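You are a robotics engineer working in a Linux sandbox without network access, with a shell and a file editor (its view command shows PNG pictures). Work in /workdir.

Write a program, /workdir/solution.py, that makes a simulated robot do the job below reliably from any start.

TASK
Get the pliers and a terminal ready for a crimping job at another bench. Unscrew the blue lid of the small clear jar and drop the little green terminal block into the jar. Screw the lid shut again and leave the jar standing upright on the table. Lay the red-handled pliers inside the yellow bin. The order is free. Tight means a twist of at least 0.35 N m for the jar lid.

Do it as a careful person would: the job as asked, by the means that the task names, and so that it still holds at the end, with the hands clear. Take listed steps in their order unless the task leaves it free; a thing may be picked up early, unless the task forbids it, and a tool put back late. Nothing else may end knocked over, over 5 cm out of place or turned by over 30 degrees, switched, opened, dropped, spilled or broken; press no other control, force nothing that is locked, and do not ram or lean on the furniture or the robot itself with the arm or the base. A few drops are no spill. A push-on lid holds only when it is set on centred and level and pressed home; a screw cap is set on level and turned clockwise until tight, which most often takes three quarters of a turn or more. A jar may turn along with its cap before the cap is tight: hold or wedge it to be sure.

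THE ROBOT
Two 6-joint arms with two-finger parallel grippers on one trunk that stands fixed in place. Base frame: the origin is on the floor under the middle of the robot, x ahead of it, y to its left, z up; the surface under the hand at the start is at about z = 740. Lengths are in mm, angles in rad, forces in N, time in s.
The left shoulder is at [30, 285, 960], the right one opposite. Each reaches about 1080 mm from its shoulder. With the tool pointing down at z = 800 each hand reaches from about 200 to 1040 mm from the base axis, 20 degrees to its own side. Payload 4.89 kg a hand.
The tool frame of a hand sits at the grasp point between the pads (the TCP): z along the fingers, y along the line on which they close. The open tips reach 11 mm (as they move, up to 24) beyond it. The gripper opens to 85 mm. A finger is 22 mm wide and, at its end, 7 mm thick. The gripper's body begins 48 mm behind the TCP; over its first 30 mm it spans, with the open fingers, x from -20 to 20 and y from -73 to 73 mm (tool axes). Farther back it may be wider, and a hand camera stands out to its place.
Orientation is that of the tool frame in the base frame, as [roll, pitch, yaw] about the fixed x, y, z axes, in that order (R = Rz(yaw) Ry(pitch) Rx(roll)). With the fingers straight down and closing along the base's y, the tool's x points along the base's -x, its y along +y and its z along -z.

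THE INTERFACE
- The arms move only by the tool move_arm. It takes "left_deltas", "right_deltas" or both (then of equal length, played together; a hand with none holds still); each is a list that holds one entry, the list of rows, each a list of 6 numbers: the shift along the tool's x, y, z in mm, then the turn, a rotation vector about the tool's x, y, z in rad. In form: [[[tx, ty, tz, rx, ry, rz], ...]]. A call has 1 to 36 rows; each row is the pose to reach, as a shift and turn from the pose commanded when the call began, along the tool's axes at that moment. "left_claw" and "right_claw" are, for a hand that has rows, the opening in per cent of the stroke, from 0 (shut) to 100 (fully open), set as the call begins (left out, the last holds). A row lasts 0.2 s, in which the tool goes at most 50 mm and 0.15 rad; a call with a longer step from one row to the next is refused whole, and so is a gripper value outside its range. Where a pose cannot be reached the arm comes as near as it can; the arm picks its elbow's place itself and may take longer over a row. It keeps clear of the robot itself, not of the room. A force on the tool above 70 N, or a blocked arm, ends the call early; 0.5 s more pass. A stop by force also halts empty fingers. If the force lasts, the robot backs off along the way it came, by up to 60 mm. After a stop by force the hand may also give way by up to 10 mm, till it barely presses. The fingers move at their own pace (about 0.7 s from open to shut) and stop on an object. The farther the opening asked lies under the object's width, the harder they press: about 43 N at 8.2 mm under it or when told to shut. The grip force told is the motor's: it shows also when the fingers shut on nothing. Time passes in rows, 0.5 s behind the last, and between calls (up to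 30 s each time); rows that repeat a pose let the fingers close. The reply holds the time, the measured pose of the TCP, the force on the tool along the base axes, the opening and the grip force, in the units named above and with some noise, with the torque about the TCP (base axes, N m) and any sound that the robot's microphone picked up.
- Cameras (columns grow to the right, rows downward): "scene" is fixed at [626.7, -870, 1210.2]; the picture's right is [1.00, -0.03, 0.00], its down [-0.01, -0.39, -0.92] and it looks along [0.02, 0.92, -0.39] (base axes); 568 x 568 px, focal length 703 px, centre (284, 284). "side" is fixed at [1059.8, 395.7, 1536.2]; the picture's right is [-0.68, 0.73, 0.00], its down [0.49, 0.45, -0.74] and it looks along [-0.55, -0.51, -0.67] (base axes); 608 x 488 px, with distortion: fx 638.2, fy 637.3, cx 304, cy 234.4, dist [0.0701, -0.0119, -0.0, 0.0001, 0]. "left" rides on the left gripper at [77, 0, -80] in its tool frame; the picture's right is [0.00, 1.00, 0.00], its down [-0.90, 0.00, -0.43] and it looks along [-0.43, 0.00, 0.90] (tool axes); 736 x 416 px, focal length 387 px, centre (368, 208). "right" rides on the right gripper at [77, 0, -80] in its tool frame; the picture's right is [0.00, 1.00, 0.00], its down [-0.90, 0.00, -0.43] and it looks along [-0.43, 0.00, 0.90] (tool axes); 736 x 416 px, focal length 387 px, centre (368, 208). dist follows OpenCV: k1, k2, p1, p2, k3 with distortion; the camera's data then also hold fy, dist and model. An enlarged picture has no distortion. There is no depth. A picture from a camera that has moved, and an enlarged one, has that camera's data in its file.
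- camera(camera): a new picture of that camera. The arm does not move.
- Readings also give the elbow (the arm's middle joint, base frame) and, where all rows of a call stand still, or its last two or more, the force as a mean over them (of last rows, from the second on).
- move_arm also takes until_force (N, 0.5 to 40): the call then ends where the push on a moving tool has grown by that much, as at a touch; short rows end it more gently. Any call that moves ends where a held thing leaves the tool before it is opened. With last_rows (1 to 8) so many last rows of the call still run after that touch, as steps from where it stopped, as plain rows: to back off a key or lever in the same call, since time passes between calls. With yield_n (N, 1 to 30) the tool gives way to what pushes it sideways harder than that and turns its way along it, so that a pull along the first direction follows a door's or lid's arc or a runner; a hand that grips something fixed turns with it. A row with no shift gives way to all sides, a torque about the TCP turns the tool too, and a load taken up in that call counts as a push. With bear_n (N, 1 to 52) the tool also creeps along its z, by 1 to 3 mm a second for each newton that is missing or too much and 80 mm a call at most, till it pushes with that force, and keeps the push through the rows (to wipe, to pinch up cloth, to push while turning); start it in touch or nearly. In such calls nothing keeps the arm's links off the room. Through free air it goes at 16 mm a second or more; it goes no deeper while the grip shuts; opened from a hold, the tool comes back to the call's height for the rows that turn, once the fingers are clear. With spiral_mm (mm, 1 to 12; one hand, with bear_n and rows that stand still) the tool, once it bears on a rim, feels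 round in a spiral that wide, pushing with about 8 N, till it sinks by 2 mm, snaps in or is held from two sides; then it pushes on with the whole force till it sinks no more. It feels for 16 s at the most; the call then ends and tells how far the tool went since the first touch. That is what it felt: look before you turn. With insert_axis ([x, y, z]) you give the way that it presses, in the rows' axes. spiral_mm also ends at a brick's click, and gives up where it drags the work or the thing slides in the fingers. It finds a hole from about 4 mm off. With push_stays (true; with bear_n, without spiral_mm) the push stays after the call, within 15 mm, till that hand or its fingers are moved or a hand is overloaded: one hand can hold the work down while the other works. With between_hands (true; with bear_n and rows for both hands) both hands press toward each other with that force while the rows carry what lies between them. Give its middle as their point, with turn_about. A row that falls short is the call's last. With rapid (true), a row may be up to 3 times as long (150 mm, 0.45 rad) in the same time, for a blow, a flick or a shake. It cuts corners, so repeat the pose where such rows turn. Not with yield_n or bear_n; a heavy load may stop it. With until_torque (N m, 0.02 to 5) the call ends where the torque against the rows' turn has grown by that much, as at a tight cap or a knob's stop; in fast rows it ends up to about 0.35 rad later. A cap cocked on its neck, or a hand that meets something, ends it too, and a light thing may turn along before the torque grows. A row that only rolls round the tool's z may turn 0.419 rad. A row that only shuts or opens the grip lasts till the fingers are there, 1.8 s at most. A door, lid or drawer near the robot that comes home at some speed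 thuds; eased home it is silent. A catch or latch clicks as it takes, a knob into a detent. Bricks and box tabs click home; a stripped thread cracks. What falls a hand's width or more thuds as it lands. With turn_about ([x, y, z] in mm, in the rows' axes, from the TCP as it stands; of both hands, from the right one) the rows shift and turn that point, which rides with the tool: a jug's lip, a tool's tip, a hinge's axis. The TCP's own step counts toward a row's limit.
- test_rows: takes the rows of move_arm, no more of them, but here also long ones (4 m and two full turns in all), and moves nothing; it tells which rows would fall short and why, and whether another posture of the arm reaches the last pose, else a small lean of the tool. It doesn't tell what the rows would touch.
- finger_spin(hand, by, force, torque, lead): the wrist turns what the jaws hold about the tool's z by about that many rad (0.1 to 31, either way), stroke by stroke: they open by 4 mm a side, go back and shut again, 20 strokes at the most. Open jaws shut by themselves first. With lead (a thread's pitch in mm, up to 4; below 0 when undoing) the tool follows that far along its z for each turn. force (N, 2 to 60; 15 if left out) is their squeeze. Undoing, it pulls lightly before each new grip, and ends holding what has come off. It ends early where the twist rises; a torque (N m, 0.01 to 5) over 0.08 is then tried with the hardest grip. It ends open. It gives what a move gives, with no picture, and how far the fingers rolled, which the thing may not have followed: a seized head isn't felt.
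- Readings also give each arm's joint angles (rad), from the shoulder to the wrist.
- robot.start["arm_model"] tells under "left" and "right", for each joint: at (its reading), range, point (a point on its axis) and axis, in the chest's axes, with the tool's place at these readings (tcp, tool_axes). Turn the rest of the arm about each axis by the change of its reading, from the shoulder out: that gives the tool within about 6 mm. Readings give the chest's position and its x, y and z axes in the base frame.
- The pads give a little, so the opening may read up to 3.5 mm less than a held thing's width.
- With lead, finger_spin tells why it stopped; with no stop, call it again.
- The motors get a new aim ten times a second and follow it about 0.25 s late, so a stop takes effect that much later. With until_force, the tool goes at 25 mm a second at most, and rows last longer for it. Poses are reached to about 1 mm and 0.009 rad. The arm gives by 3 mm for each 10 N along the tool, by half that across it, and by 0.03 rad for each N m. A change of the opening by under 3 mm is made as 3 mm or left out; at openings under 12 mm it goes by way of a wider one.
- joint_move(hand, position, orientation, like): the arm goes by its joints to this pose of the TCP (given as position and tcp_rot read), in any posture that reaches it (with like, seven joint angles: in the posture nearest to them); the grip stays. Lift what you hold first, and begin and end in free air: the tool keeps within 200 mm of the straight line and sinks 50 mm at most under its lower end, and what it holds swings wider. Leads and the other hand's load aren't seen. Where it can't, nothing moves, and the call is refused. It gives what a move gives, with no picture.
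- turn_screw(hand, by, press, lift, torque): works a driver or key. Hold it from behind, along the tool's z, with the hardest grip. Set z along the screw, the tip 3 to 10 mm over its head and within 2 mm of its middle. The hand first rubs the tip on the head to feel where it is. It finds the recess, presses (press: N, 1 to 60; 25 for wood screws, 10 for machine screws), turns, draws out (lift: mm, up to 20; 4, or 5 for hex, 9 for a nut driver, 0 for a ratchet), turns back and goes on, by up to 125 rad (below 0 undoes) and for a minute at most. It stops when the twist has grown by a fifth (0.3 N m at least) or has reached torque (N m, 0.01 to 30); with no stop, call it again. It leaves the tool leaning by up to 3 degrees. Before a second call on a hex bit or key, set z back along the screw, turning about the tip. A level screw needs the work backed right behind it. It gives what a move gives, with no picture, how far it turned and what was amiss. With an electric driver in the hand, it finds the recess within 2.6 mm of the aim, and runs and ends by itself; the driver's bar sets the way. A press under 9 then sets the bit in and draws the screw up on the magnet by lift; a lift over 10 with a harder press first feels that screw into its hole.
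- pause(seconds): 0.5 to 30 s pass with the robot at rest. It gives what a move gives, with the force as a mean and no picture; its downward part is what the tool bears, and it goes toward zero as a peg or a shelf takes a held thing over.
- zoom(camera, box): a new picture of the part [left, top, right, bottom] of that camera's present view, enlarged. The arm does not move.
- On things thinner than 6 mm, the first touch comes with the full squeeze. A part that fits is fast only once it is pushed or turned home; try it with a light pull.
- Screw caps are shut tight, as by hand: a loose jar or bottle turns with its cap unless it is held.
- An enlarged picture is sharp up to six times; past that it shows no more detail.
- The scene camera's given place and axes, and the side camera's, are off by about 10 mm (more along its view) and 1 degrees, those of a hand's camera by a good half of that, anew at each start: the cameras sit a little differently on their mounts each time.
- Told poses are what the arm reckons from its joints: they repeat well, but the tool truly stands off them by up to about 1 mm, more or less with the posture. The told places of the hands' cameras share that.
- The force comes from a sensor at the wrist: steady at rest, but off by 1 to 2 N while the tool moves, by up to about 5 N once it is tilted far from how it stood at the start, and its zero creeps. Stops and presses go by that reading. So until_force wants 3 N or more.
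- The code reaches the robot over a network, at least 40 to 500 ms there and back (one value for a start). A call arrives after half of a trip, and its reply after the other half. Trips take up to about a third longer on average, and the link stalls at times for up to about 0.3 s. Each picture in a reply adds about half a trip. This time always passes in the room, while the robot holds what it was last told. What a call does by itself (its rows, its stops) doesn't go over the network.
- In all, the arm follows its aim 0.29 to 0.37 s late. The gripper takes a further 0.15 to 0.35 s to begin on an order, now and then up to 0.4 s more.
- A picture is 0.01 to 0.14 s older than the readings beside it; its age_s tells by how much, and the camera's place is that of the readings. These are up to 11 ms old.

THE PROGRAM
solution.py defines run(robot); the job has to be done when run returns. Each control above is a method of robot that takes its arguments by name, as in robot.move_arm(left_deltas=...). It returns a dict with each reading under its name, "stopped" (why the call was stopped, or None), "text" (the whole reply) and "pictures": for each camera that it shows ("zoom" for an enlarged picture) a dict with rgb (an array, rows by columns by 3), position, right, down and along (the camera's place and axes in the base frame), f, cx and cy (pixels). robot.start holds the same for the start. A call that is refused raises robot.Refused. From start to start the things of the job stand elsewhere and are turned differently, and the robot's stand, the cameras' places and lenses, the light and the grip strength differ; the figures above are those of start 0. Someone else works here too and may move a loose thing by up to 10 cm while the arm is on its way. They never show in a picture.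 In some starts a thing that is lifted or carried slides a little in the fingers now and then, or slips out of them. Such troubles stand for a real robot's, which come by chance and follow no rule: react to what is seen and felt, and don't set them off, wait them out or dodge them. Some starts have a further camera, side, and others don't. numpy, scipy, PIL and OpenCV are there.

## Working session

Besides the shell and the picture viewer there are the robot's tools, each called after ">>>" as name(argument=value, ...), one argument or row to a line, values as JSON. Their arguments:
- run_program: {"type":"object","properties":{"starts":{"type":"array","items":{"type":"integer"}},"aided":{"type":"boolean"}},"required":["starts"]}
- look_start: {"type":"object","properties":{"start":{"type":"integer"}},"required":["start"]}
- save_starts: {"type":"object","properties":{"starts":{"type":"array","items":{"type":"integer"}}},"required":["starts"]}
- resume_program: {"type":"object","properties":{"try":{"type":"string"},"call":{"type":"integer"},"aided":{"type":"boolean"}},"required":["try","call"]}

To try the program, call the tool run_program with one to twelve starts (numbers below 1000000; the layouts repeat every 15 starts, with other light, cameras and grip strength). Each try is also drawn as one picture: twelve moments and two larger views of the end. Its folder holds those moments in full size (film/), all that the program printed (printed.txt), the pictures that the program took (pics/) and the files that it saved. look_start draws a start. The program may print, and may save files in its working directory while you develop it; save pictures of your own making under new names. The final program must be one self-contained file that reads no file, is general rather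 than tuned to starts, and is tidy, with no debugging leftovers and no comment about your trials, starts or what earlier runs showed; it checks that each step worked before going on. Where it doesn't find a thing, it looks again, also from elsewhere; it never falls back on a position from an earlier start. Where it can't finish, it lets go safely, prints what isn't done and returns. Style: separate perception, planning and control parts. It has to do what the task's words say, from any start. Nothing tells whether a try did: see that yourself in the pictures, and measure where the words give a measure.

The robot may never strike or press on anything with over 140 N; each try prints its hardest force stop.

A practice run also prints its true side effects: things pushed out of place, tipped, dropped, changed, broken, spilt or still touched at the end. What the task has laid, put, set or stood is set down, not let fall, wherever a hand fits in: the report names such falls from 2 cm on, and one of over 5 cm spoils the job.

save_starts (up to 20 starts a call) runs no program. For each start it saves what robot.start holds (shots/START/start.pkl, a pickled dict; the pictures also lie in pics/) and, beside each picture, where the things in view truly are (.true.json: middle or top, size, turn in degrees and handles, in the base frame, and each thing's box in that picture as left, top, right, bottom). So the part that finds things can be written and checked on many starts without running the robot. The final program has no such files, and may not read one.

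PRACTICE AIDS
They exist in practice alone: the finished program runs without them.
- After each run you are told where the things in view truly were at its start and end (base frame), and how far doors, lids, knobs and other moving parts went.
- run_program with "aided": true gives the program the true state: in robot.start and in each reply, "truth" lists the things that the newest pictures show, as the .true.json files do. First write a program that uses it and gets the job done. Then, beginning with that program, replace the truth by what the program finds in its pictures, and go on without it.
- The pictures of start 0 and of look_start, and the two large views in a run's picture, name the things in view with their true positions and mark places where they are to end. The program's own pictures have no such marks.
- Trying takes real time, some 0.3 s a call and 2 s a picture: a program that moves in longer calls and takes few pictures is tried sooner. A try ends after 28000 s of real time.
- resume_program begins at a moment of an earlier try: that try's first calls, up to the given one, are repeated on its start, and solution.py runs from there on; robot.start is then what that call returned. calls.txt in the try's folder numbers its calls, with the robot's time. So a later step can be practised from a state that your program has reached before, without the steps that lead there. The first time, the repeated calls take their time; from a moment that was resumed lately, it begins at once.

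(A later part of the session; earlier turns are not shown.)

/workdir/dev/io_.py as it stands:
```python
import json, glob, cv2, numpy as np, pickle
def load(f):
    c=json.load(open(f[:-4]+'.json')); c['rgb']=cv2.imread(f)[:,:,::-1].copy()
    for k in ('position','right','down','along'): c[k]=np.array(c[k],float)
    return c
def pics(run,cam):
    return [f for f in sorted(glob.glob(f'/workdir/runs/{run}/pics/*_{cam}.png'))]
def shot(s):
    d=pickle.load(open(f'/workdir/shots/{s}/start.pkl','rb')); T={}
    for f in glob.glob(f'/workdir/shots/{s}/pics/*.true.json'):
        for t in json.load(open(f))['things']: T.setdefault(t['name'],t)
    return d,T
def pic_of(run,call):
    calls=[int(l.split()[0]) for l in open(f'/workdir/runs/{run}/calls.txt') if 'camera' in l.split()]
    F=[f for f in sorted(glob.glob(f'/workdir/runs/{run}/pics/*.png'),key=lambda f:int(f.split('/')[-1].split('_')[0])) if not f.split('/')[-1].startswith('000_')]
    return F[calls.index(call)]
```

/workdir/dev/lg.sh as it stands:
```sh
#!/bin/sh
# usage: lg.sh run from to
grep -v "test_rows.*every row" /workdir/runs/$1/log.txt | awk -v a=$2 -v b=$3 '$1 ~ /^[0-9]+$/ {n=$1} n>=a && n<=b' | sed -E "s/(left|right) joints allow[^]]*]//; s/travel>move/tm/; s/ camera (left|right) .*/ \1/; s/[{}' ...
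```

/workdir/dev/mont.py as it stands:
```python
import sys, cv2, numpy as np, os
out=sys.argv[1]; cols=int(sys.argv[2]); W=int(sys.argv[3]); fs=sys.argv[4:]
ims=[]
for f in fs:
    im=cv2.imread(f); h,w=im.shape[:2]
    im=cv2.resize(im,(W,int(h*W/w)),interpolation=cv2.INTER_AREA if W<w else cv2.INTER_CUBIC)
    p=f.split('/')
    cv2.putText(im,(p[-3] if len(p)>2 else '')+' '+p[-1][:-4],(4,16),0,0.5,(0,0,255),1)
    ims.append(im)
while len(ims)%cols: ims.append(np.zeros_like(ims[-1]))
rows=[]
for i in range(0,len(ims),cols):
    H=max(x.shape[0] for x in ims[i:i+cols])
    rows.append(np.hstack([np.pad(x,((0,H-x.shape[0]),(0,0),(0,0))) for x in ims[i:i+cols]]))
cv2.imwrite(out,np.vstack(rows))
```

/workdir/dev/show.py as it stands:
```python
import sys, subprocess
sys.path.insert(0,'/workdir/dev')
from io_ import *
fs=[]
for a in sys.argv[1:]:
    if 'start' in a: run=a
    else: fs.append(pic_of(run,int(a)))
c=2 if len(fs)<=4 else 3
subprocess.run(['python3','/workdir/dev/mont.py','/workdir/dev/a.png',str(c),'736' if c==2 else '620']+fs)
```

```bash
cd /workdir; sed -n 1,290p dev/parts/5_task.py
```

```text
# ---------------------------------------------------------------------------------- task

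QUARTERS = rad([0, 180, 90, 270])
PLIERS = Kind("pliers", find_pliers, [(0.0, 48.0, 0), (np.pi, 48.0, 0.6)],
              grip_offset=4.0, slack=16.0, half_length=60.0, room=48.0)
BLOCK = Kind("terminal block", find_terminal, list(zip(QUARTERS, (8.0, 8.0, 15.0, 15.0), (0, 0, 1, 1))),
             grip_offset=0.0, slack=20.0, half_length=0.0, room=50.0)
LID = Kind("lid", find_loose_lid, [(turn, LID_WIDTH, 0) for turn in rad(np.arange(0, 360, 30))],
           grip_offset=0.0, slack=20.0, half_length=0.0, room=55.0)


class Bench:
    """What is known of the bench, and the looking and handling that all steps share."""

    def __init__(self, robot):
        self.left, self.right = Arm(robot, "left"), Arm(robot, "right")
        self.overview = [View(robot.start["pictures"][side]) for side in ("right", "left")
                         if side in robot.start["pictures"]]
        self.table = NOMINAL_TABLE
        self.seen = {}              # name -> Thing, as last seen
        self.hold = None            # the right hand's pose while it holds the jar
        self.load = None            # arm, kind and a pose that sets down what is being carried

    @property
    def jar(self):
        """The middle of the jar's foot."""
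        return at_height(self.seen["jar"].place, self.table)

    def free_arms(self):
        return [self.right, self.left] if self.hold is None else [self.left]

    def nearest_arm(self, point):
        return min(self.free_arms(), key=lambda arm: distance(point, arm.base))

    def park(self, arm):
        if np.linalg.norm(arm.aim[:3] - arm.rest[:3]) > 30:
            arm.travel(arm.rest)

    def use(self, arm):
        """Give this arm the bench."""
        for other in self.free_arms():
            if other is not arm:
                self.park(other)
        return arm

    def obstacles(self):
        parts = [jar_spheres(self.jar)]
        if "bin" in self.seen:
            parts.append(bin_spheres(self.seen["bin"]))
        if self.hold is not None:
            parts.append(hand_spheres(self.hold, 2 * JAR_RADIUS))
        return np.concatenate(parts)

    # -------- looking

    def look_at(self, arm, target, reach, headings=None):
        """A picture of the target, or None if this arm cannot get one."""
        home = self.use(arm).homeward(target)
        poses = viewpoints(target, headings or [home, home + 0.7, home - 0.7], reach)
        pose = arm.first_reached(pose for pose in poses if pose[2] > arm.travel_height - 25)
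        if pose is None:
            return None
        arm.travel(pose, None if arm.squeezing else STROKE)
        return arm.look()

    def glimpses(self, name, find):
        """Where the thing may be: as last seen, then as pictures from all over the bench have it."""
        last = self.seen.get(name)
        yield from [last] if last else map(find, self.overview)
        for reach in (400, 310):
            for target in ([at_height(last.place, self.table)] if last else []) + lookouts(self.table):
                view = self.look_at(self.nearest_arm(target), target, reach)
                yield view and find(view)

    def search(self, name, find, confirm):
        for glimpse in self.glimpses(name, find):
            thing = glimpse and confirm(glimpse)
            if thing:
                self.seen[name] = thing
                return thing
        raise Lost(f"the {name} is nowhere to be seen")

    def locate(self, kind):
        def find(view):
            return kind.find(view, self.table)

        def confirm(thing):
            view = self.look_at(self.nearest_arm(thing.place), thing.place, 300)
            return view and find(view)

        return self.search(kind.name, find, confirm)

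    def locate_jar(self, arm):
        def find(view):
            return find_lid(view, self.table + JAR_TOP, 45)

        def confirm(lid):
            view = self.look_at(arm, lid.place, 250)
            return view and find(view)

        return self.search("jar", find, confirm)

    def view_bin(self, arm, bin_):
        """A picture from above the bin, with its length across it."""
        rim = raised(bin_.place, BIN.height)
        across = wrap(bin_.yaw + np.pi / 2, arm.homeward(rim), np.pi)
        return self.look_at(arm, rim, 240, [across, across + np.pi])

    def measure_bin(self, arm, bin_):
        for _ in range(3):
            view = self.view_bin(arm, bin_)
            whole = view and find_bin(view, self.table, least_share=0.55)
            if whole and distance(whole.place, bin_.place) < 40:
                return whole
            bin_ = whole or view and find_bin(view, self.table)
            if not bin_:
                break
        return None

    def locate_bin(self):
        self.search("bin", lambda view: find_bin(view, self.table), lambda bin_: self.measure_bin(self.left, bin_))

    def calibrate_camera(self, arm):
        """Measure how the camera sits on the hand, and the table's height, by the jar's lid."""
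        top, sightings = self.locate_jar(arm).place, []
        for pose in calibration_poses(top, wrap(np.pi, arm.homeward(top))):
            if arm.can_reach(pose):
                arm.travel(pose)
                view = arm.look()
                found = lid_outline(view, top[2], 45)
                if found:
                    sightings.append((view, *found))
        if len(sightings) < 5:
            raise Trouble("there are too few views of the lid")
        mount, top, worst = calibrate(sightings)
        if worst > 1.8:
            raise Trouble("the views of the lid disagree")
        arm.mount, self.seen["jar"], self.table = mount, Thing(top, 0.0), top[2] - JAR_TOP
        arm.travel_height = self.table + TRAVEL_HEIGHT

    # -------- picking and placing

    def choose_grasp(self, arm, kind, upright=False):
        obstacles, thing = self.obstacles(), self.seen[kind.name]
        options = [grasp for grasp in grasps(kind, thing, self.use(arm).base)
                   if not (upright and grasp.pose[4:].any())]
        rooms = [clearance(grasp.pose, grasp.opening, obstacles) for grasp in options]
        for least, most in ((8, np.inf), (-2, 8)):
            for grasp, room in zip(options, rooms):
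                if least < room <= most and arm.can_reach(grasp.pose):
                    return grasp
        return None

    def hover(self, arm, kind, upright):
        """Bring the open hand just over the thing, and follow it till it is seen to lie there."""
        for looks in range(5):
            grasp = self.choose_grasp(arm, kind, upright)
            if grasp is None:
                raise Trouble(f"the {arm.side} hand cannot get at the {kind.name}")
            above = raised(grasp.pose, HOVER)
            if looks and distance(arm.aim, above) < 6 and abs(wrap(arm.aim[3] - above[3])) < 0.25:
                arm.aim[:3] = arm.pose[:3]
                arm.move(above)
                return grasp
            arm.travel(at_height(above, arm.travel_height - 40), grasp.opening)
            arm.lower(above, force=6)
            thing = kind.find(arm.look(), self.table)
            if thing is None:
                raise Trouble(f"the {kind.name} is no longer there")
            self.seen[kind.name] = thing
        raise Trouble(f"the {kind.name} does not keep its place")

    def pick(self, arm, kind, upright=False):
        """Pick the thing up, with the fingertips just above what it lies on; gives the hand's pose there."""
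        grasp = self.hover(arm, kind, upright)
        reach_gained = tip_reach(grasp.width) - tip_reach(grasp.opening)
        if arm.lower(raised(grasp.pose, -reach_gained - 6), gently=13) > 11:
            raise Trouble(f"the fingers met something on their way down to the {kind.name}")
        arm.move(raised(arm.aim, reach_gained + TIP_CLEARANCE))
        arm.grip(0)
        if abs(arm.gap - grasp.width) > 5.5 or not arm.loaded:
            arm.grip(grasp.opening)
            raise Trouble(f"the grip missed the {kind.name}")
        pose = arm.aim.copy()
        self.load = arm, kind, pose
        arm.rise()
        self.check_load()
        return pose

    def check_load(self):
        arm, kind, _ = self.load
        if not arm.loaded:
            self.load, self.seen[kind.name] = None, Thing(at_height(arm.pose[:3], self.table), 0.0)
            raise Trouble(f"the {kind.name} slipped out of the fingers")

    def carry(self, pose):
        try:
            self.load[0].travel(pose)
        finally:
            self.check_load()

    def set_down(self, pose):
        """Lower what is being carried till it rests, and let go."""
        arm, kind, _ = self.load
        if distance(arm.aim, pose) > 1:
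            self.carry(at_height(pose, arm.travel_height))
        short = arm.lower(raised(pose, -8), gently=20) - 8
        self.check_load()
        if short > 25:
            raise Trouble(f"something is in the way of the {kind.name}")
        if short > 6:
            arm.lower(raised(pose, -2), force=10, gently=30)
        arm.grip(arm.gap + 11)
        self.load, self.seen[kind.name] = None, Thing(at_height(pose[:3], self.table), 0.0)
        arm.rise()

    def choose_spot(self, arm, kind, pose_for, wish, yaws):
        """A free place near the wish at which this arm can set the thing down."""
        obstacles, gap = self.obstacles(), kind.grips[0][1] + kind.slack
        for reach in (400, 330, 470):
            view = self.look_at(arm, wish, reach)
            spots = free_spots(FreeTable(view, wish), kind, wish, yaws) if view else []
            roomy = (spot for spot in spots if clearance(pose_for(spot), gap, obstacles) > 20)
            for spot in islice(roomy, 20):
                if arm.can_reach(pose_for(spot)):
                    return spot
        raise Trouble(f"there is no free place for the {kind.name}")

    def bring_near(self, kind):
        """Move a thing to a free place where the left hand can take it."""
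        for arm in self.free_arms():
            grasp = self.choose_grasp(arm, kind)
            if grasp:
                break
        else:
            raise Trouble(f"neither hand can get at the {kind.name}")
        thing = self.seen[kind.name]
        spot = self.choose_spot(arm, kind, lambda spot: carried_to(grasp.pose, thing, spot),
                                self.jar + RELAY_PLACE, rad([90, 270, 135, 315]))
        start, thing = self.pick(arm, kind), self.seen[kind.name]
        pose = arm.first_reached(carried_to(start, thing, Thing(spot.place, spot.yaw + turn)) for turn in (0, np.pi))
        if pose is None:
            raise Trouble(f"the place for the {kind.name} is out of reach")
        self.set_down(pose)

    def clear_hands(self):
        """After trouble: put back what is being carried, and lift the free hands."""
        if self.load:
            arm, _, pose = self.load
            try:
                arm.rise()
                self.check_load()
                self.set_down(pose)
            except Trouble:
                if arm.loaded:
                    arm.lower(at_height(arm.aim, pose[2] - 8), gently=20)
                    arm.grip(arm.gap + 11)
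                self.load = None
        for arm in self.free_arms():
            if arm.squeezing:
                arm.grip(arm.gap + 14)
            arm.rise()


class PliersJob:
    """Lay the pliers in the bin."""

    def __init__(self, bench):
        self.bench, self.done = bench, False

    def step(self):
        bench = self.bench
        bench.locate_bin()
        if in_bin(bench.locate(PLIERS), bench.seen["bin"]):
            self.done = True
            return
        arm = self.direct_hand()
        if arm is None:
            bench.bring_near(PLIERS)
            bench.locate(PLIERS)
            arm = bench.left
        height = bench.pick(arm, PLIERS, upright=True)[2] - bench.table
        bench.set_down(self.line_up(arm, height))
        view = bench.view_bin(arm, bench.seen["bin"])
        bin_, pliers = view and find_bin(view, bench.table), view and find_pliers(view, bench.table + BIN_FLOOR)
        self.done = bool(bin_ and pliers) and in_bin(pliers, bin_)
        if not self.done:
            raise Trouble("the pliers are not seen in the bin")

    def direct_hand(self):
```

```bash
cd /workdir; sed -n 290,560p dev/parts/5_task.py
```

```text
    def direct_hand(self):
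        """A hand that can take the pliers straight to the bin."""
        bench = self.bench
        for arm in bench.free_arms():
            if bench.choose_grasp(arm, PLIERS, upright=True):
                if arm.first_reached(bin_poses(bench.seen["bin"], 25.0)) is not None:
                    return arm
        return None

    def line_up(self, arm, height):
        """Carry the pliers over the bin as it stands now; gives the pose that lays them in."""
        bench = self.bench
        for _ in range(3):
            try:
                bin_ = bench.measure_bin(arm, bench.seen["bin"])
            finally:
                bench.check_load()
            if bin_ is None:
                break
            bench.seen["bin"] = bin_
            pose = arm.first_reached(bin_poses(bin_, height))
            if pose is None:
                raise Trouble("the bin is out of reach")
            bench.carry(at_height(pose, arm.travel_height))
            if bin_is_at(arm.look(), bin_):
                return pose
        raise Trouble("the bin is not where it was")


class JarJob:
    """Open the jar, drop the terminal block in and screw the jar shut."""

    def __init__(self, bench):
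        self.bench, self.arm = bench, bench.left
        self.top = None             # the middle of the shut lid's top, as the left camera has it
        self.staged, self.lid_on, self.tight, self.filled = False, True, True, False

    @property
    def done(self):
        return self.filled and self.tight

    def step(self):
        if self.bench.hold is None and not (self.staged or self.filled):
            self.bench.locate(BLOCK)
            self.bench.bring_near(BLOCK)
            self.staged = True
        elif self.bench.hold is None:
            self.hold()
        elif self.lid_on:
            self.open()
        elif not self.filled:
            self.fill()
        else:
            self.close()

    def review(self):
        """See from above whether the lid lies on the held jar, or else the block in it."""
        bench = self.bench
        if bench.hold is None or self.tight:
            return
        view = bench.look_at(self.arm, bench.jar, 290, [bench.hold[3] + turn for turn in (0, 0.7, 1.4)])
        if view:
            lid = find_lid(view, bench.table + JAR_TOP + 5)
            self.lid_on = bool(lid) and distance(lid.place, bench.jar) < JAR_RADIUS + 10
            self.filled = self.filled or not self.lid_on and block_in_jar(view, bench.jar)

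    # -------- the holding hand

    def hold(self):
        bench = self.bench
        arm = bench.use(bench.right)
        for _ in range(3):
            if self.tight:
                bench.locate_jar(arm)
            walls = bin_spheres(bench.seen["bin"]) if "bin" in bench.seen else jar_spheres(bench.jar - 500 * UP)
            pose = arm.first_reached(pose for pose in holds(bench.jar, arm.base) if clearance(pose, STROKE, walls) > 5)
            if pose is None:
                raise Trouble("there is no room to hold the jar")
            arm.travel(raised(pose - np.r_[35 * flat(pose[3]), 0, 0, 0], 90), STROKE)
            lid = self.tight and find_lid(arm.look(), bench.table + JAR_TOP)
            if not self.tight or lid and distance(lid.place, bench.jar) < 5:
                break
        else:
            raise Trouble("the jar does not keep its place")
        arm.move(raised(pose, 65))
        if arm.lower(pose, force=5) > 8:
            raise Trouble("the hand met something on its way down to the jar")
        arm.grip(0)
        if abs(arm.gap - JAR_WIDTH) > 4:
            arm.grip(STROKE)
            raise Trouble("the grip missed the jar")
        bench.hold = arm.aim.copy()

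    def release(self):
        bench = self.bench
        if bench.hold is not None:
            bench.park(self.arm)
            bench.right.grip(STROKE)
            bench.right.rise()
            bench.hold = None

    # -------- the working hand

    def on_lid(self, turn, lift=0.0, top=None):
        """The pose on the lid, with the camera turned away from the holding hand."""
        return make_pose(raised(self.top if top is None else top, LID_GRIP + lift), self.bench.hold[3] + turn)

    def see_lid(self, height):
        lid = find_lid(self.arm.look(), height)
        if lid is None:
            raise Trouble("the lid is not where it should be")
        return lid.place

    def take(self, kind):
        """Pick a thing up with the left hand, or else let go of the jar to fetch it nearer."""
        bench = self.bench
        try:
            bench.locate(kind)
            at_hand = bench.choose_grasp(self.arm, kind, upright=True)
        except Lost:
            at_hand = False
        if at_hand:
            bench.pick(self.arm, kind, upright=True)
        else:
            self.release()
            bench.locate(kind)
            bench.bring_near(kind)
        return at_hand

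    def open(self):
        bench, arm = self.bench, self.arm
        height = grip_height(bench.table, LID_WIDTH)

        def pose_for(spot):
            return make_pose(at_height(spot.place, height), spot.yaw)

        spot = bench.choose_spot(arm, LID, pose_for, bench.jar + LID_PLACE, bench.hold[3] + rad([40, 0, 80, 120]))
        arm.travel(self.on_lid(-SWING, HOVER, raised(bench.jar, JAR_TOP)), STROKE)
        top = self.see_lid(bench.table + JAR_TOP)
        arm.move(self.on_lid(-SWING, HOVER - 20, top))
        if arm.lower(self.on_lid(-SWING, 0, top), force=5) > 3:
            raise Trouble("the fingers met something on their way down to the lid")
        if self.tight:
            self.top = self.see_lid(top[2])
        if distance(top, self.top) < 3:
            self.unscrew()
        else:
            arm.grip(0)
        arm.move(raised(arm.aim, 18), step=4)
        seat = arm.aim.copy()
        if arm.move(seat + np.r_[10 * flat(bench.hold[3] + np.pi / 2), 0, 0, 0], step=2.5, until_force=6) and arm.loaded:
            arm.move(seat)
            arm.lower(raised(seat, -18), force=10)
            raise Trouble("the lid is still on its thread")
        self.lid_on, bench.load = False, (arm, LID, pose_for(spot))
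        bench.check_load()
        bench.set_down(pose_for(spot))

    def unscrew(self):
        """Turn the lid, stroke by stroke, till it has run freely for a whole turn."""
        arm, free_strokes = self.arm, 0
        for _ in range(12):
            arm.grip(0)
            self.tight = False
            arm.move(self.on_lid(SWING, min(free_strokes + 1, 4) * STROKE_RISE), turn=0.1)
            free_strokes += arm.twist < 0.25
            if free_strokes * 2 * SWING > rad(350):
                return
            arm.grip(LID_WIDTH + 14)
            if free_strokes == 2:
                self.top = at_height(self.see_lid(self.top[2]), self.top[2])
                self.bench.seen["jar"] = Thing(self.top, 0.0)
            arm.move(self.on_lid(-SWING, free_strokes * STROKE_RISE), turn=0.3)
        raise Trouble("the lid does not turn")

    def fill(self):
        bench, arm = self.bench, self.arm
        if not self.take(BLOCK):
            return
        pose = make_pose(raised(bench.jar, JAR_RIM - DROP_DEPTH + tip_reach(0)), bench.hold[3] + rad(50))
        bench.carry(raised(pose, DROP_DEPTH + 35))
        short = arm.lower(pose)
        bench.check_load()
        if short > DROP_DEPTH - 12:
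            raise Trouble("the fingers do not go into the jar")
        arm.grip(arm.gap + 7)
        bench.load, bench.seen[BLOCK.name] = None, Thing(bench.jar, 0.0)
        arm.rise()
        self.review()
        if not self.filled:
            raise Trouble("the terminal block is not in the jar")

    def close(self):
        if self.take(LID):
            self.seat_lid()
            self.screw_down()

    def seat_lid(self):
        """Set the lid on the neck, allowing for where it sits in the fingers."""
        bench, arm = self.bench, self.arm
        for _ in range(3):
            bench.carry(self.on_lid(SWING, 30))
            offset = self.see_lid(arm.pose[2] - LID_GRIP) - arm.pose[:3]
            if np.hypot(*offset[:2]) > 7 or offset[2] > 5 - LID_GRIP:
                raise Trouble("the lid has slid too far in the fingers")
            shut = make_pose(self.top - offset, bench.hold[3] + SWING)
            arm.move(raised(shut, 16))
            if arm.lower(shut, force=6, gently=14) > SEATED and arm.loaded:
                arm.feel_in()
            bench.check_load()
            if arm.pose[2] - shut[2] < SEATED:
                self.lid_on, bench.load = True, None
                return
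            arm.move(raised(arm.aim, 15), step=5)
        raise Trouble("the lid does not sit down on the jar")

    def screw_down(self):
        """Turn the lid clockwise till the twist has risen, and see that it is all the way down."""
        arm = self.arm
        for stroke in range(9):
            lift = max(3.0 - stroke * STROKE_RISE, 0.0)
            arm.grip(LID_WIDTH + 14)
            arm.move(self.on_lid(SWING, lift), turn=0.3)
            arm.grip(0)
            if arm.move(self.on_lid(-SWING, lift - STROKE_RISE), turn=0.05, until_torque=TIGHTENING):
                break
        else:
            raise Trouble("the lid does not get tight")
        arm.settle()
        print("twist", arm.twist)
        arm.grip(STROKE)
        arm.move(self.on_lid(-SWING), turn=0.3)
        proud = self.see_lid(self.top[2])[2] - self.top[2]
        print("proud", proud)
        if proud > 1.8:
            raise Trouble("the lid stands too high")
        self.tight = True
        arm.rise()


def persist(bench, step, finished=lambda: True, review=lambda: None, patience=5):
    """Repeat the step till the work is finished, or till it has met with too much trouble."""
    for _ in range(6 * patience):
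        try:
            step()
            if finished():
                return True
        except Trouble as trouble:
            print(f"Trouble: {trouble}.")
            bench.clear_hands()
            review()
            patience -= 3 if isinstance(trouble, Lost) else 1
            if patience <= 0:
                break
    return False


def run(robot):
    bench = Bench(robot)
    pliers, jar = PliersJob(bench), JarJob(bench)
    if all(persist(bench, lambda: bench.calibrate_camera(arm)) for arm in (bench.right, bench.left)):
        persist(bench, pliers.step, lambda: pliers.done)
        persist(bench, jar.step, lambda: jar.done, jar.review, patience=8)
        jar.release()
    for arm in bench.free_arms():
        bench.park(arm)
    print(pliers.done, jar.filled, jar.tight)
```

```bash
cd /workdir; ls runs/011_start9; grep -n ">>>" runs/011_start*/log.txt; dev/lg.sh 011_start9 60 150 200
```

```text
calls.txt
film
film.png
log.txt
pics
printed.txt
solution.py
runs/011_start1/log.txt:249:  >>> twist 0.07
runs/011_start1/log.txt:254:  >>> proud 0.4180012927874941
runs/011_start1/log.txt:262:  >>> True True True
runs/011_start2/log.txt:182:  >>> Trouble: the left arm was stopped on its way (stopped in row 16 (left hand): the held thing left the tool; the commanded pose is now the measured one).
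runs/011_start2/log.txt:206:  >>> Trouble: the terminal block slipped out of the fingers.
runs/011_start2/log.txt:255:  >>> Trouble: the lid has slid too far in the fingers.
runs/011_start2/log.txt:303:  >>> twist 0.3
runs/011_start2/log.txt:308:  >>> proud 0.37722025870880316
runs/011_start2/log.txt:315:  >>> True True True
runs/011_start9/log.txt:98:  >>> Trouble: the pliers slipped out of the fingers.
runs/011_start9/log.txt:130:  >>> Trouble: the pliers is no longer there.
runs/011_start9/log.txt:247:  >>> Trouble: the pliers is nowhere to be seen.
runs/011_start9/log.txt:292:  >>> Trouble: the terminal block slipped out of the fingers.
runs/011_start9/log.txt:387:  >>> Trouble: the terminal block slipped out of the fingers.
runs/011_start9/log.txt:456:  >>> twist 0.39
runs/011_start9/log.txt:461:  >>> proud 0.45503158353403705
runs/011_start9/log.txt:469:  >>> False True True
60 look_at>first_reached>can_reach test_rows right right hand would fall short: row 2 (row 2: joint 3 at its end (1 is at the shoulder); short by 73.0 mm and 0.0
61 look_at>first_reached>can_reach test_rows right right hand would fall short: row 2 (row 2: joint 3 at its end (1 is at the shoulder); short by 58.0 mm and 0.0
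62 look_at>first_reached>can_reach test_rows right right hand would fall short: row 2 (row 2: joint 3 at its end (1 is at the shoulder); short by 59.0 mm and 0.0
64 confirm>look_at>travel right right_claw: 100.0 t=99.7 [877.5,-115.2,942.0] h=-159.7 l=0.2 F=[-0.4,-0.1,0.8] T=[0.0,-0.07,0.0] gap=85.1 
65 confirm>look_at>look right
 = find_pliers ([ 897.64,-104.76, 739.48]),yaw=(-0.04))
66 direct_hand>choose_grasp>can_reach test_rows right right hand would fall short: row 3 (row 3: joint 3 at its end (1 is at the shoulder); short by 4.0 mm and 0.19
67 direct_hand>choose_grasp>can_reach test_rows right right hand would fall short: row 1 (row 1: joint 3 at its end (1 is at the shoulder); short by 5.0 mm and 0.05
68 use>park>travel right t=107.0 [429.8,-540.3,1099.7] h=179.9 l=0.3 F=[0.2,0.5,0.3] T=[-0.07,0.05,-0.02] gap=85.1 
69 bring_near>choose_grasp>can_reach test_rows right right hand would fall short: row 4 (row 4: joint 3 at its end (1 is at the shoulder); short by 6.0 mm and 0.01
70 bring_near>choose_grasp>can_reach test_rows right right hand would fall short: row 2 (row 2: joint 3 at its end (1 is at the shoulder); short by 6.0 mm and 0.0 
73 choose_spot>look_at>travel right right_claw: 100.0 t=112.6 [617.9,-27.1,1036.2] h=-144.8 l=21.9 F=[-1.3,0.7,0.5] T=[-0.07,-0.2,0.06] gap=85.1 
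74 choose_spot>look_at>look right
76 hover>choose_grasp>can_reach test_rows right right hand would fall short: row 3 (row 3: joint 3 at its end (1 is at the shoulder); short by 9.0 mm and 0.05
77 hover>choose_grasp>can_reach test_rows right right hand would fall short: row 2 (row 2: joint 3 at its end (1 is at the shoulder); short by 10.0 mm and 0.0
79 pick>hover>travel right right_claw: 75.29 t=121.1 [898.9,-105.8,890.4] h=-2.7 l=12.2 F=[0.3,0.0,0.0] T=[0.01,0.03,0.0] gap=64.2 
80 pick>hover>lower right force: 6 t=125.4 [898.4,-104.7,818.9] h=-2.7 l=12.2 F=[0.8,-0.3,1.0] T=[0.04,0.15,0.01] gap=63.8 
81 pick>hover>look right
 = find_pliers ([ 896.28,-105.12, 739.48]),yaw=(-0.04))
83 bring_near>pick>hover right t=129.3 [900.5,-105.1,816.7] h=-2.7 l=0.1 F=[0.1,0.2,0.4] T=[-0.02,0.0,0.01] gap=63.8 
84 bring_near>pick>lower right force: 4.0 t=133.9 [900.0,-105.2,757.2] h=-2.7 l=0.1 F=[-0.1,-0.4,1.9] T=[0.05,0.0,0.02] gap=64.2 stopped in row 14 (right hand): the force on the tool changed by as muc
85 step>bring_near>pick right t=135.3 [899.9,-105.4,762.0] h=-2.7 l=0.1 F=[0.3,-0.2,0.4] T=[0.02,0.05,-0.01] gap=64.2 
86 bring_near>pick>grip right right_claw: 0.0 t=137.8 [900.0,-105.6,762.3] h=-2.7 l=0.2 F=[0.4,-0.1,0.6] T=[0.03,0.03,-0.02] gap=49.0 
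87 bring_near>pick>rise right t=140.1 [900.5,-105.6,866.4] h=-2.7 l=0.2 F=[0.3,0.3,-0.1] T=[-0.06,0.03,0.0] gap=0.0 stopped in row 6 (right hand): the held thing left the tool; the commanded pose is n
 >>> Trouble: the pliers slipped out of the fingers.
88 clear_hands>grip right right_claw: 16.47 t=141.9 [900.4,-105.6,866.2] h=-2.7 l=0.2 F=[-0.1,0.5,0.2] T=[-0.08,-0.02,0.0] gap=14.1 
89 clear_hands>rise right t=143.9 [900.1,-105.5,929.8] h=-2.7 l=0.3 F=[-0.4,-0.1,-0.4] T=[0.01,-0.06,-0.01] gap=14.1 
90 use>park>travel right t=149.9 [429.9,-540.2,1098.6] h=-179.8 l=0.2 F=[0.1,0.4,0.0] T=[-0.06,0.02,0.01] gap=14.1 
92 view_bin>look_at>travel left left_claw: 100.0 t=154.1 [669.6,320.5,1000.3] h=-112.3 l=22.0 F=[1.7,-0.5,-0.2] T=[0.08,0.22,-0.08] gap=85.1 
93 view_bin>look_at>look left
 = find_bin ([650.21,273.09,739.48]),yaw=(-0.39))
94 use>park>travel left t=158.6 [429.7,539.0,1099.6] h=-179.8 l=0.2 F=[0.5,0.4,-0.7] T=[-0.03,0.06,-0.03] gap=85.1 
95 look_at>first_reached>can_reach test_rows right right hand would fall short: row 2 (row 2: joint 3 at its end (1 is at the shoulder); short by 58.0 mm and 0.0
96 look_at>first_reached>can_reach test_rows right right hand would fall short: row 2 (row 2: joint 3 at its end (1 is at the shoulder); short by 61.0 mm and 0.0
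98 confirm>look_at>travel right right_claw: 100.0 t=164.2 [877.9,-113.5,943.3] h=-159.3 l=0.2 F=[0.0,-0.3,0.1] T=[0.05,-0.02,0.01] gap=85.1 
99 confirm>look_at>look right
 = find_pliers ([ 906.37,-101.61, 739.48]),yaw=(-0.10))
100 direct_hand>choose_grasp>can_reach test_rows right right hand would fall short: row 3 (row 3: joint 3 at its end (1 is at the shoulder); short by 14.0 mm and 0.7
101 direct_hand>choose_grasp>can_reach test_rows right right hand would fall short: row 1 (row 1: joint 3 at its end (1 is at the shoulder); short by 15.0 mm and 0.1
102 use>park>travel right t=171.2 [429.6,-540.2,1098.1] h=-179.9 l=0.4 F=[0.1,0.8,1.3] T=[-0.11,0.01,0.0] gap=85.1 
103 bring_near>choose_grasp>can_reach test_rows right right hand would fall short: row 4,5 (row 4: joint 3 at its end (1 is at the shoulder); short by 16.0 mm and 
104 bring_near>choose_grasp>can_reach test_rows right right hand would fall short: row 2,3 (row 2: joint 3 at its end (1 is at the shoulder); short by 16.0 mm and 
107 choose_spot>look_at>travel right right_claw: 100.0 t=176.8 [617.8,-27.9,1036.5] h=-144.7 l=21.9 F=[-1.2,1.0,1.5] T=[-0.09,-0.24,0.09] gap=85.1 
108 choose_spot>look_at>look right
110 hover>choose_grasp>can_reach test_rows right right hand would fall short: row 3,4 (row 3: joint 3 at its end (1 is at the shoulder); short by 28.0 mm and 
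111 hover>choose_grasp>can_reach test_rows right right hand would fall short: row 2,3 (row 2: joint 3 at its end (1 is at the shoulder); short by 32.0 mm and 
113 pick>hover>travel right right_claw: 75.29 t=185.3 [907.8,-101.8,891.6] h=-5.9 l=12.2 F=[0.4,-0.4,0.9] T=[0.06,0.07,0.03] gap=64.2 
114 pick>hover>lower right force: 6 t=189.5 [907.8,-102.1,818.7] h=-5.9 l=12.2 F=[1.0,-0.3,1.3] T=[0.07,0.19,0.02] gap=64.2 
115 pick>hover>look right
 = find_pliers None
 >>> Trouble: the pliers is no longer there.
116 clear_hands>rise right t=193.7 [907.2,-101.2,930.1] h=-5.9 l=12.2 F=[0.1,0.3,0.5] T=[-0.05,0.04,-0.03] gap=64.2 
117 use>park>travel right t=199.9 [429.8,-540.3,1098.5] h=-179.9 l=0.1 F=[0.2,-0.4,0.6] T=[0.08,0.03,0.0] gap=64.2 
119 view_bin>look_at>travel left left_claw: 100.0 t=204.1 [669.9,320.7,1000.8] h=-112.4 l=22.1 F=[1.7,0.1,0.1] T=[-0.01,0.2,-0.09] gap=85.1 
120 view_bin>look_at>look left
 = find_bin ([650.17,273.21,739.48]),yaw=(2.75))
121 use>park>travel left t=208.7 [430.0,540.7,1099.5] h=-179.8 l=0.1 F=[1.0,-0.8,-0.4] T=[0.14,0.13,0.0] gap=85.1 
122 look_at>first_reached>can_reach test_rows right right hand would fall short: row 2 (row 2: joint 3 at its end (1 is at the shoulder); short by 66.0 mm and 0.1
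123 look_at>first_reached>can_reach test_rows right right hand would fall short: row 2 (row 2: joint 3 at its end (1 is at the shoulder); short by 68.0 mm and 0.0
125 confirm>look_at>travel right right_claw: 100.0 t=214.4 [884.1,-109.6,943.0] h=-159.2 l=0.4 F=[0.5,-0.7,1.1] T=[0.1,0.06,0.01] gap=85.1 
126 confirm>look_at>look right
 = find_pliers None
127 look_at>first_reached>can_reach test_rows right right hand would fall short: row 1 (row 1: joint 3 at its end (1 is at the shoulder); short by 84.0 mm and 0.1
128 look_at>first_reached>can_reach test_rows right right hand would fall short: row 1 (row 1: joint 3 at its end (1 is at the shoulder); short by 83.0 mm and 0.5
129 look_at>first_reached>can_reach test_rows right right hand would fall short: row 1 (row 1: joint 3 at its end (1 is at the shoulder); short by 83.0 mm and 0.5
131 glimpses>look_at>travel right right_claw: 100.0 t=219.8 [851.7,-121.6,1036.5] h=-159.2 l=0.5 F=[0.3,-0.1,1.0] T=[0.01,0.05,0.0] gap=85.1 
132 glimpses>look_at>look right
 = find_pliers None
134 glimpses>look_at>travel right right_claw: 100.0 t=224.4 [775.2,-182.3,1036.2] h=-161.6 l=21.7 F=[-1.1,0.3,0.9] T=[-0.01,-0.21,0.05] gap=85.1 
135 glimpses>look_at>look right
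 = find_pliers None
136 use>park>travel right t=230.4 [429.9,-539.9,1098.6] h=-179.9 l=0.5 F=[0.1,0.3,0.1] T=[-0.04,0.0,-0.01] gap=85.1 
138 glimpses>look_at>travel left left_claw: 100.0 t=234.0 [635.0,242.4,1036.1] h=163.1 l=21.9 F=[0.3,0.4,-2.3] T=[-0.01,0.15,0.03] gap=85.1 
139 glimpses>look_at>look left
 = find_pliers None
140 use>park>travel left t=238.9 [430.3,540.6,1100.1] h=179.9 l=0.1 F=[0.2,-1.0,0.2] T=[0.16,0.04,0.0] gap=85.1 
142 glimpses>look_at>travel right right_claw: 100.0 t=242.9 [588.8,-89.5,1036.2] h=-147.9 l=21.9 F=[-2.0,0.8,1.2] T=[-0.06,-0.34,0.1] gap=85.1 
143 glimpses>look_at>look right
 = find_pliers None
144 look_at>first_reached>can_reach test_rows right right hand would fall short: row 1 (row 1: joint 3 at its end (1 is at the shoulder); short by 29.0 mm and 0.0
145 look_at>first_reached>can_reach test_rows right right hand would fall short: row 1 (row 1: joint 3 at its end (1 is at the shoulder); short by 13.0 mm and 0.0
146 look_at>first_reached>can_reach test_rows right right hand would fall short: row 2 (row 2: joint 3 at its end (1 is at the shoulder); short by 18.0 mm and 0.0
148 glimpses>look_at>travel right right_claw: 100.0 t=248.5 [729.7,-28.9,1036.4] h=-149.6 l=0.4 F=[-0.6,-0.1,0.8] T=[0.0,-0.09,0.01] gap=85.1 
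149 glimpses>look_at>look right
 = find_pliers None
```

```bash
cd /workdir; python3 dev/show.py 011_start9 81 99 115 126; cat runs/011_start9/printed.txt
```

```text
Trouble: the pliers slipped out of the fingers.
Trouble: the pliers is no longer there.
Trouble: the pliers is nowhere to be seen.
Trouble: the terminal block slipped out of the fingers.
Trouble: the terminal block slipped out of the fingers.
twist 0.39
proud 0.45503158353403705
False True True
```

View /workdir/dev/a.png

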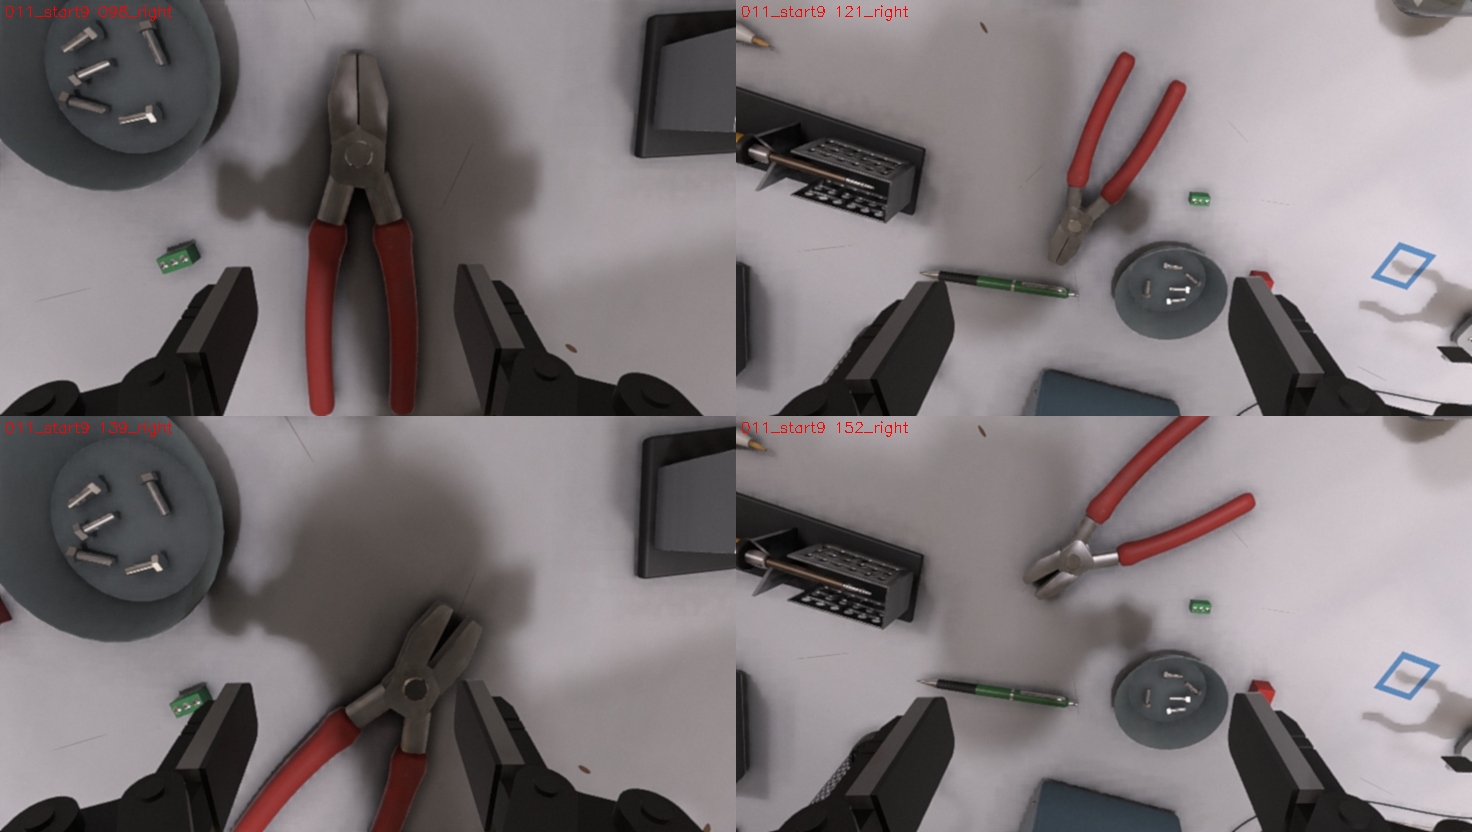

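```bash
cd /workdir/dev; cat io_.py; cat t_find.py; cat show.py; grep -n "calibrate" ../runs/011_start9/log.txt | grep "="
```

```text
import json, glob, cv2, numpy as np, pickle
def load(f):
    c=json.load(open(f[:-4]+'.json')); c['rgb']=cv2.imread(f)[:,:,::-1].copy()
    for k in ('position','right','down','along'): c[k]=np.array(c[k],float)
    return c
def pics(run,cam):
    return [f for f in sorted(glob.glob(f'/workdir/runs/{run}/pics/*_{cam}.png'))]
def shot(s):
    d=pickle.load(open(f'/workdir/shots/{s}/start.pkl','rb')); T={}
    for f in glob.glob(f'/workdir/shots/{s}/pics/*.true.json'):
        for t in json.load(open(f))['things']: T.setdefault(t['name'],t)
    return d,T
def pic_of(run,call):
    calls=[int(l.split()[0]) for l in open(f'/workdir/runs/{run}/calls.txt') if 'camera' in l.split()]
    F=[f for f in sorted(glob.glob(f'/workdir/runs/{run}/pics/*.png'),key=lambda f:int(f.split('/')[-1].split('_')[0])) if not f.split('/')[-1].startswith('000_')]
    return F[calls.index(call)]
from io_ import *; from sol import *
import time
np.set_printoptions(precision=1,suppress=True,linewidth=200)
def err(f,t,period,off=0):
    if f is None: return '      -       '
    d=f.place[:2]-np.array(t['centre'][:2])
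    return '%5.1f %5.1f %4.0f'%(*d,np.degrees(wrap(f.yaw-rad(t['yaw']+off),0,period)))
def perr(f,t):
    if f is None: return '      -       '
    d=frame(f.yaw)[:2,:2]@(f.place[:2]-np.array(t['centre'][:2]))
    return '%5.1f %5.1f %4.0f'%(*d,np.degrees(wrap(f.yaw-rad(t['yaw']))))
if __name__=='__main__':
  for s in (0,1,2,5):
    run=f'007_start{s}'; T=json.load(open(f'../runs/{run}/truth.json')); lid=np.r_[T['parts jar']['centre'][:2],813]
    for h in ('right','left'):
        F=pics(run,h); vs=[View(load(f)) for f in F]
        S=[(v,*o) for v in vs[:8] if (o:=lid_outline(v,813,50))]
        m,top,w=calibrate(S); print(s,h,len(S),m,top-lid,round(w,2))
        for f in F:
            v=View(load(f),m); t0=time.time(); B,q=find_bin(v,740); t1=time.time(); te=find_terminal(v,740); t2=time.time(); P=find_pliers(v,740); t3=time.time()
            print('   ',f[-14:],'bin',err(B,T['parts bin'],np.pi,90),'%.2f'%q,'| term',err(te,T['terminal block'],np.pi),'| pl',perr(P,T['pliers']),'| %.2f %.2f %.2f'%(t1-t0,t2-t1,t3-t2))
import sys, subprocess
sys.path.insert(0,'/workdir/dev')
from io_ import *
fs=[]
for a in sys.argv[1:]:
    if 'start' in a: run=a
    else: fs.append(pic_of(run,int(a)))
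c=2 if len(fs)<=4 else 3
subprocess.run(['python3','/workdir/dev/mont.py','/workdir/dev/a.png',str(c),'736' if c==2 else '620']+fs)
11:9 calibrate_camera>travel  right  t=11.1 [686.2, 45.8, 1046.9] h=-179.9 l=0.2 F=[0.3, 0.3, 0.5] T=[-0.03, 0.05, -0.01] gap=85.1 
14:12 calibrate_camera>travel  right  t=16.4 [838.5, -14.5, 941.9] h=100.0 l=25.0 F=[0.8, -0.7, -0.5] T=[0.08, 0.1, 0.06] gap=85.1 
17:15 calibrate_camera>travel  right  t=20.3 [567.7, 64.4, 972.2] h=100.1 l=14.9 F=[-0.3, 0.7, 1.7] T=[0.0, -0.04, 0.01] gap=85.1 
20:18 calibrate_camera>travel  right  t=25.0 [695.9, 50.8, 907.7] h=149.9 l=4.7 F=[0.2, -0.3, 0.8] T=[0.02, 0.02, 0.01] gap=85.1 
23:21 calibrate_camera>travel  right  t=31.0 [567.5, 28.9, 972.5] h=-100.0 l=15.2 F=[1.0, -0.5, -0.3] T=[0.08, 0.15, 0.05] gap=85.1 
26:24 calibrate_camera>travel  right  t=35.5 [697.4, 39.5, 907.4] h=-140.0 l=4.9 F=[0.0, 0.2, 1.2] T=[-0.03, -0.01, 0.02] gap=85.1 
29:27 calibrate_camera>travel  right  t=39.9 [660.9, 46.3, 1026.0] h=-179.8 l=20.0 F=[0.5, -0.4, 0.5] T=[0.05, 0.11, 0.0] gap=85.1 
31:      = calibrate (([ 4.15,  2.42, -2.66,  7.8 ,  1.92, 12.83]), ([701.5 ,  50.12, 812.96]), np.float64(0.2378788830553482))
39:35 calibrate_camera>travel  left  t=53.8 [684.1, 44.7, 1045.0] h=-180.0 l=0.3 F=[1.7, -0.9, -1.2] T=[0.13, 0.24, -0.01] gap=85.1 
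42:38 calibrate_camera>travel  left  t=58.6 [566.5, 60.9, 971.1] h=100.0 l=15.0 F=[2.3, -0.8, 1.3] T=[0.15, 0.31, -0.07] gap=85.1 
45:41 calibrate_camera>travel  left  t=63.3 [694.0, 49.4, 904.9] h=150.0 l=4.8 F=[1.1, -0.3, 0.7] T=[0.03, 0.13, 0.01] gap=85.1 
49:45 calibrate_camera>travel  left  t=69.7 [566.1, 26.0, 970.9] h=-99.9 l=14.9 F=[0.3, -1.0, -1.0] T=[0.17, 0.03, 0.01] gap=85.1 
52:48 calibrate_camera>travel  left  t=73.6 [837.0, 104.2, 940.1] h=-100.2 l=25.1 F=[1.2, -0.3, 0.4] T=[0.11, 0.15, -0.06] gap=85.1 
55:51 calibrate_camera>travel  left  t=78.0 [695.4, 38.2, 905.3] h=-139.9 l=4.9 F=[0.9, 0.6, 0.2] T=[-0.06, 0.12, 0.0] gap=85.1 
58:54 calibrate_camera>travel  left  t=82.5 [659.9, 43.9, 1023.9] h=179.9 l=20.3 F=[0.2, -1.9, 1.3] T=[0.24, 0.1, 0.1] gap=85.1 
60:      = calibrate (([ 3.21, -1.4 , -5.98,  0.45,  7.94, 12.05]), ([700.28,  49.19, 812.48]), np.float64(0.27998174691542665))
```

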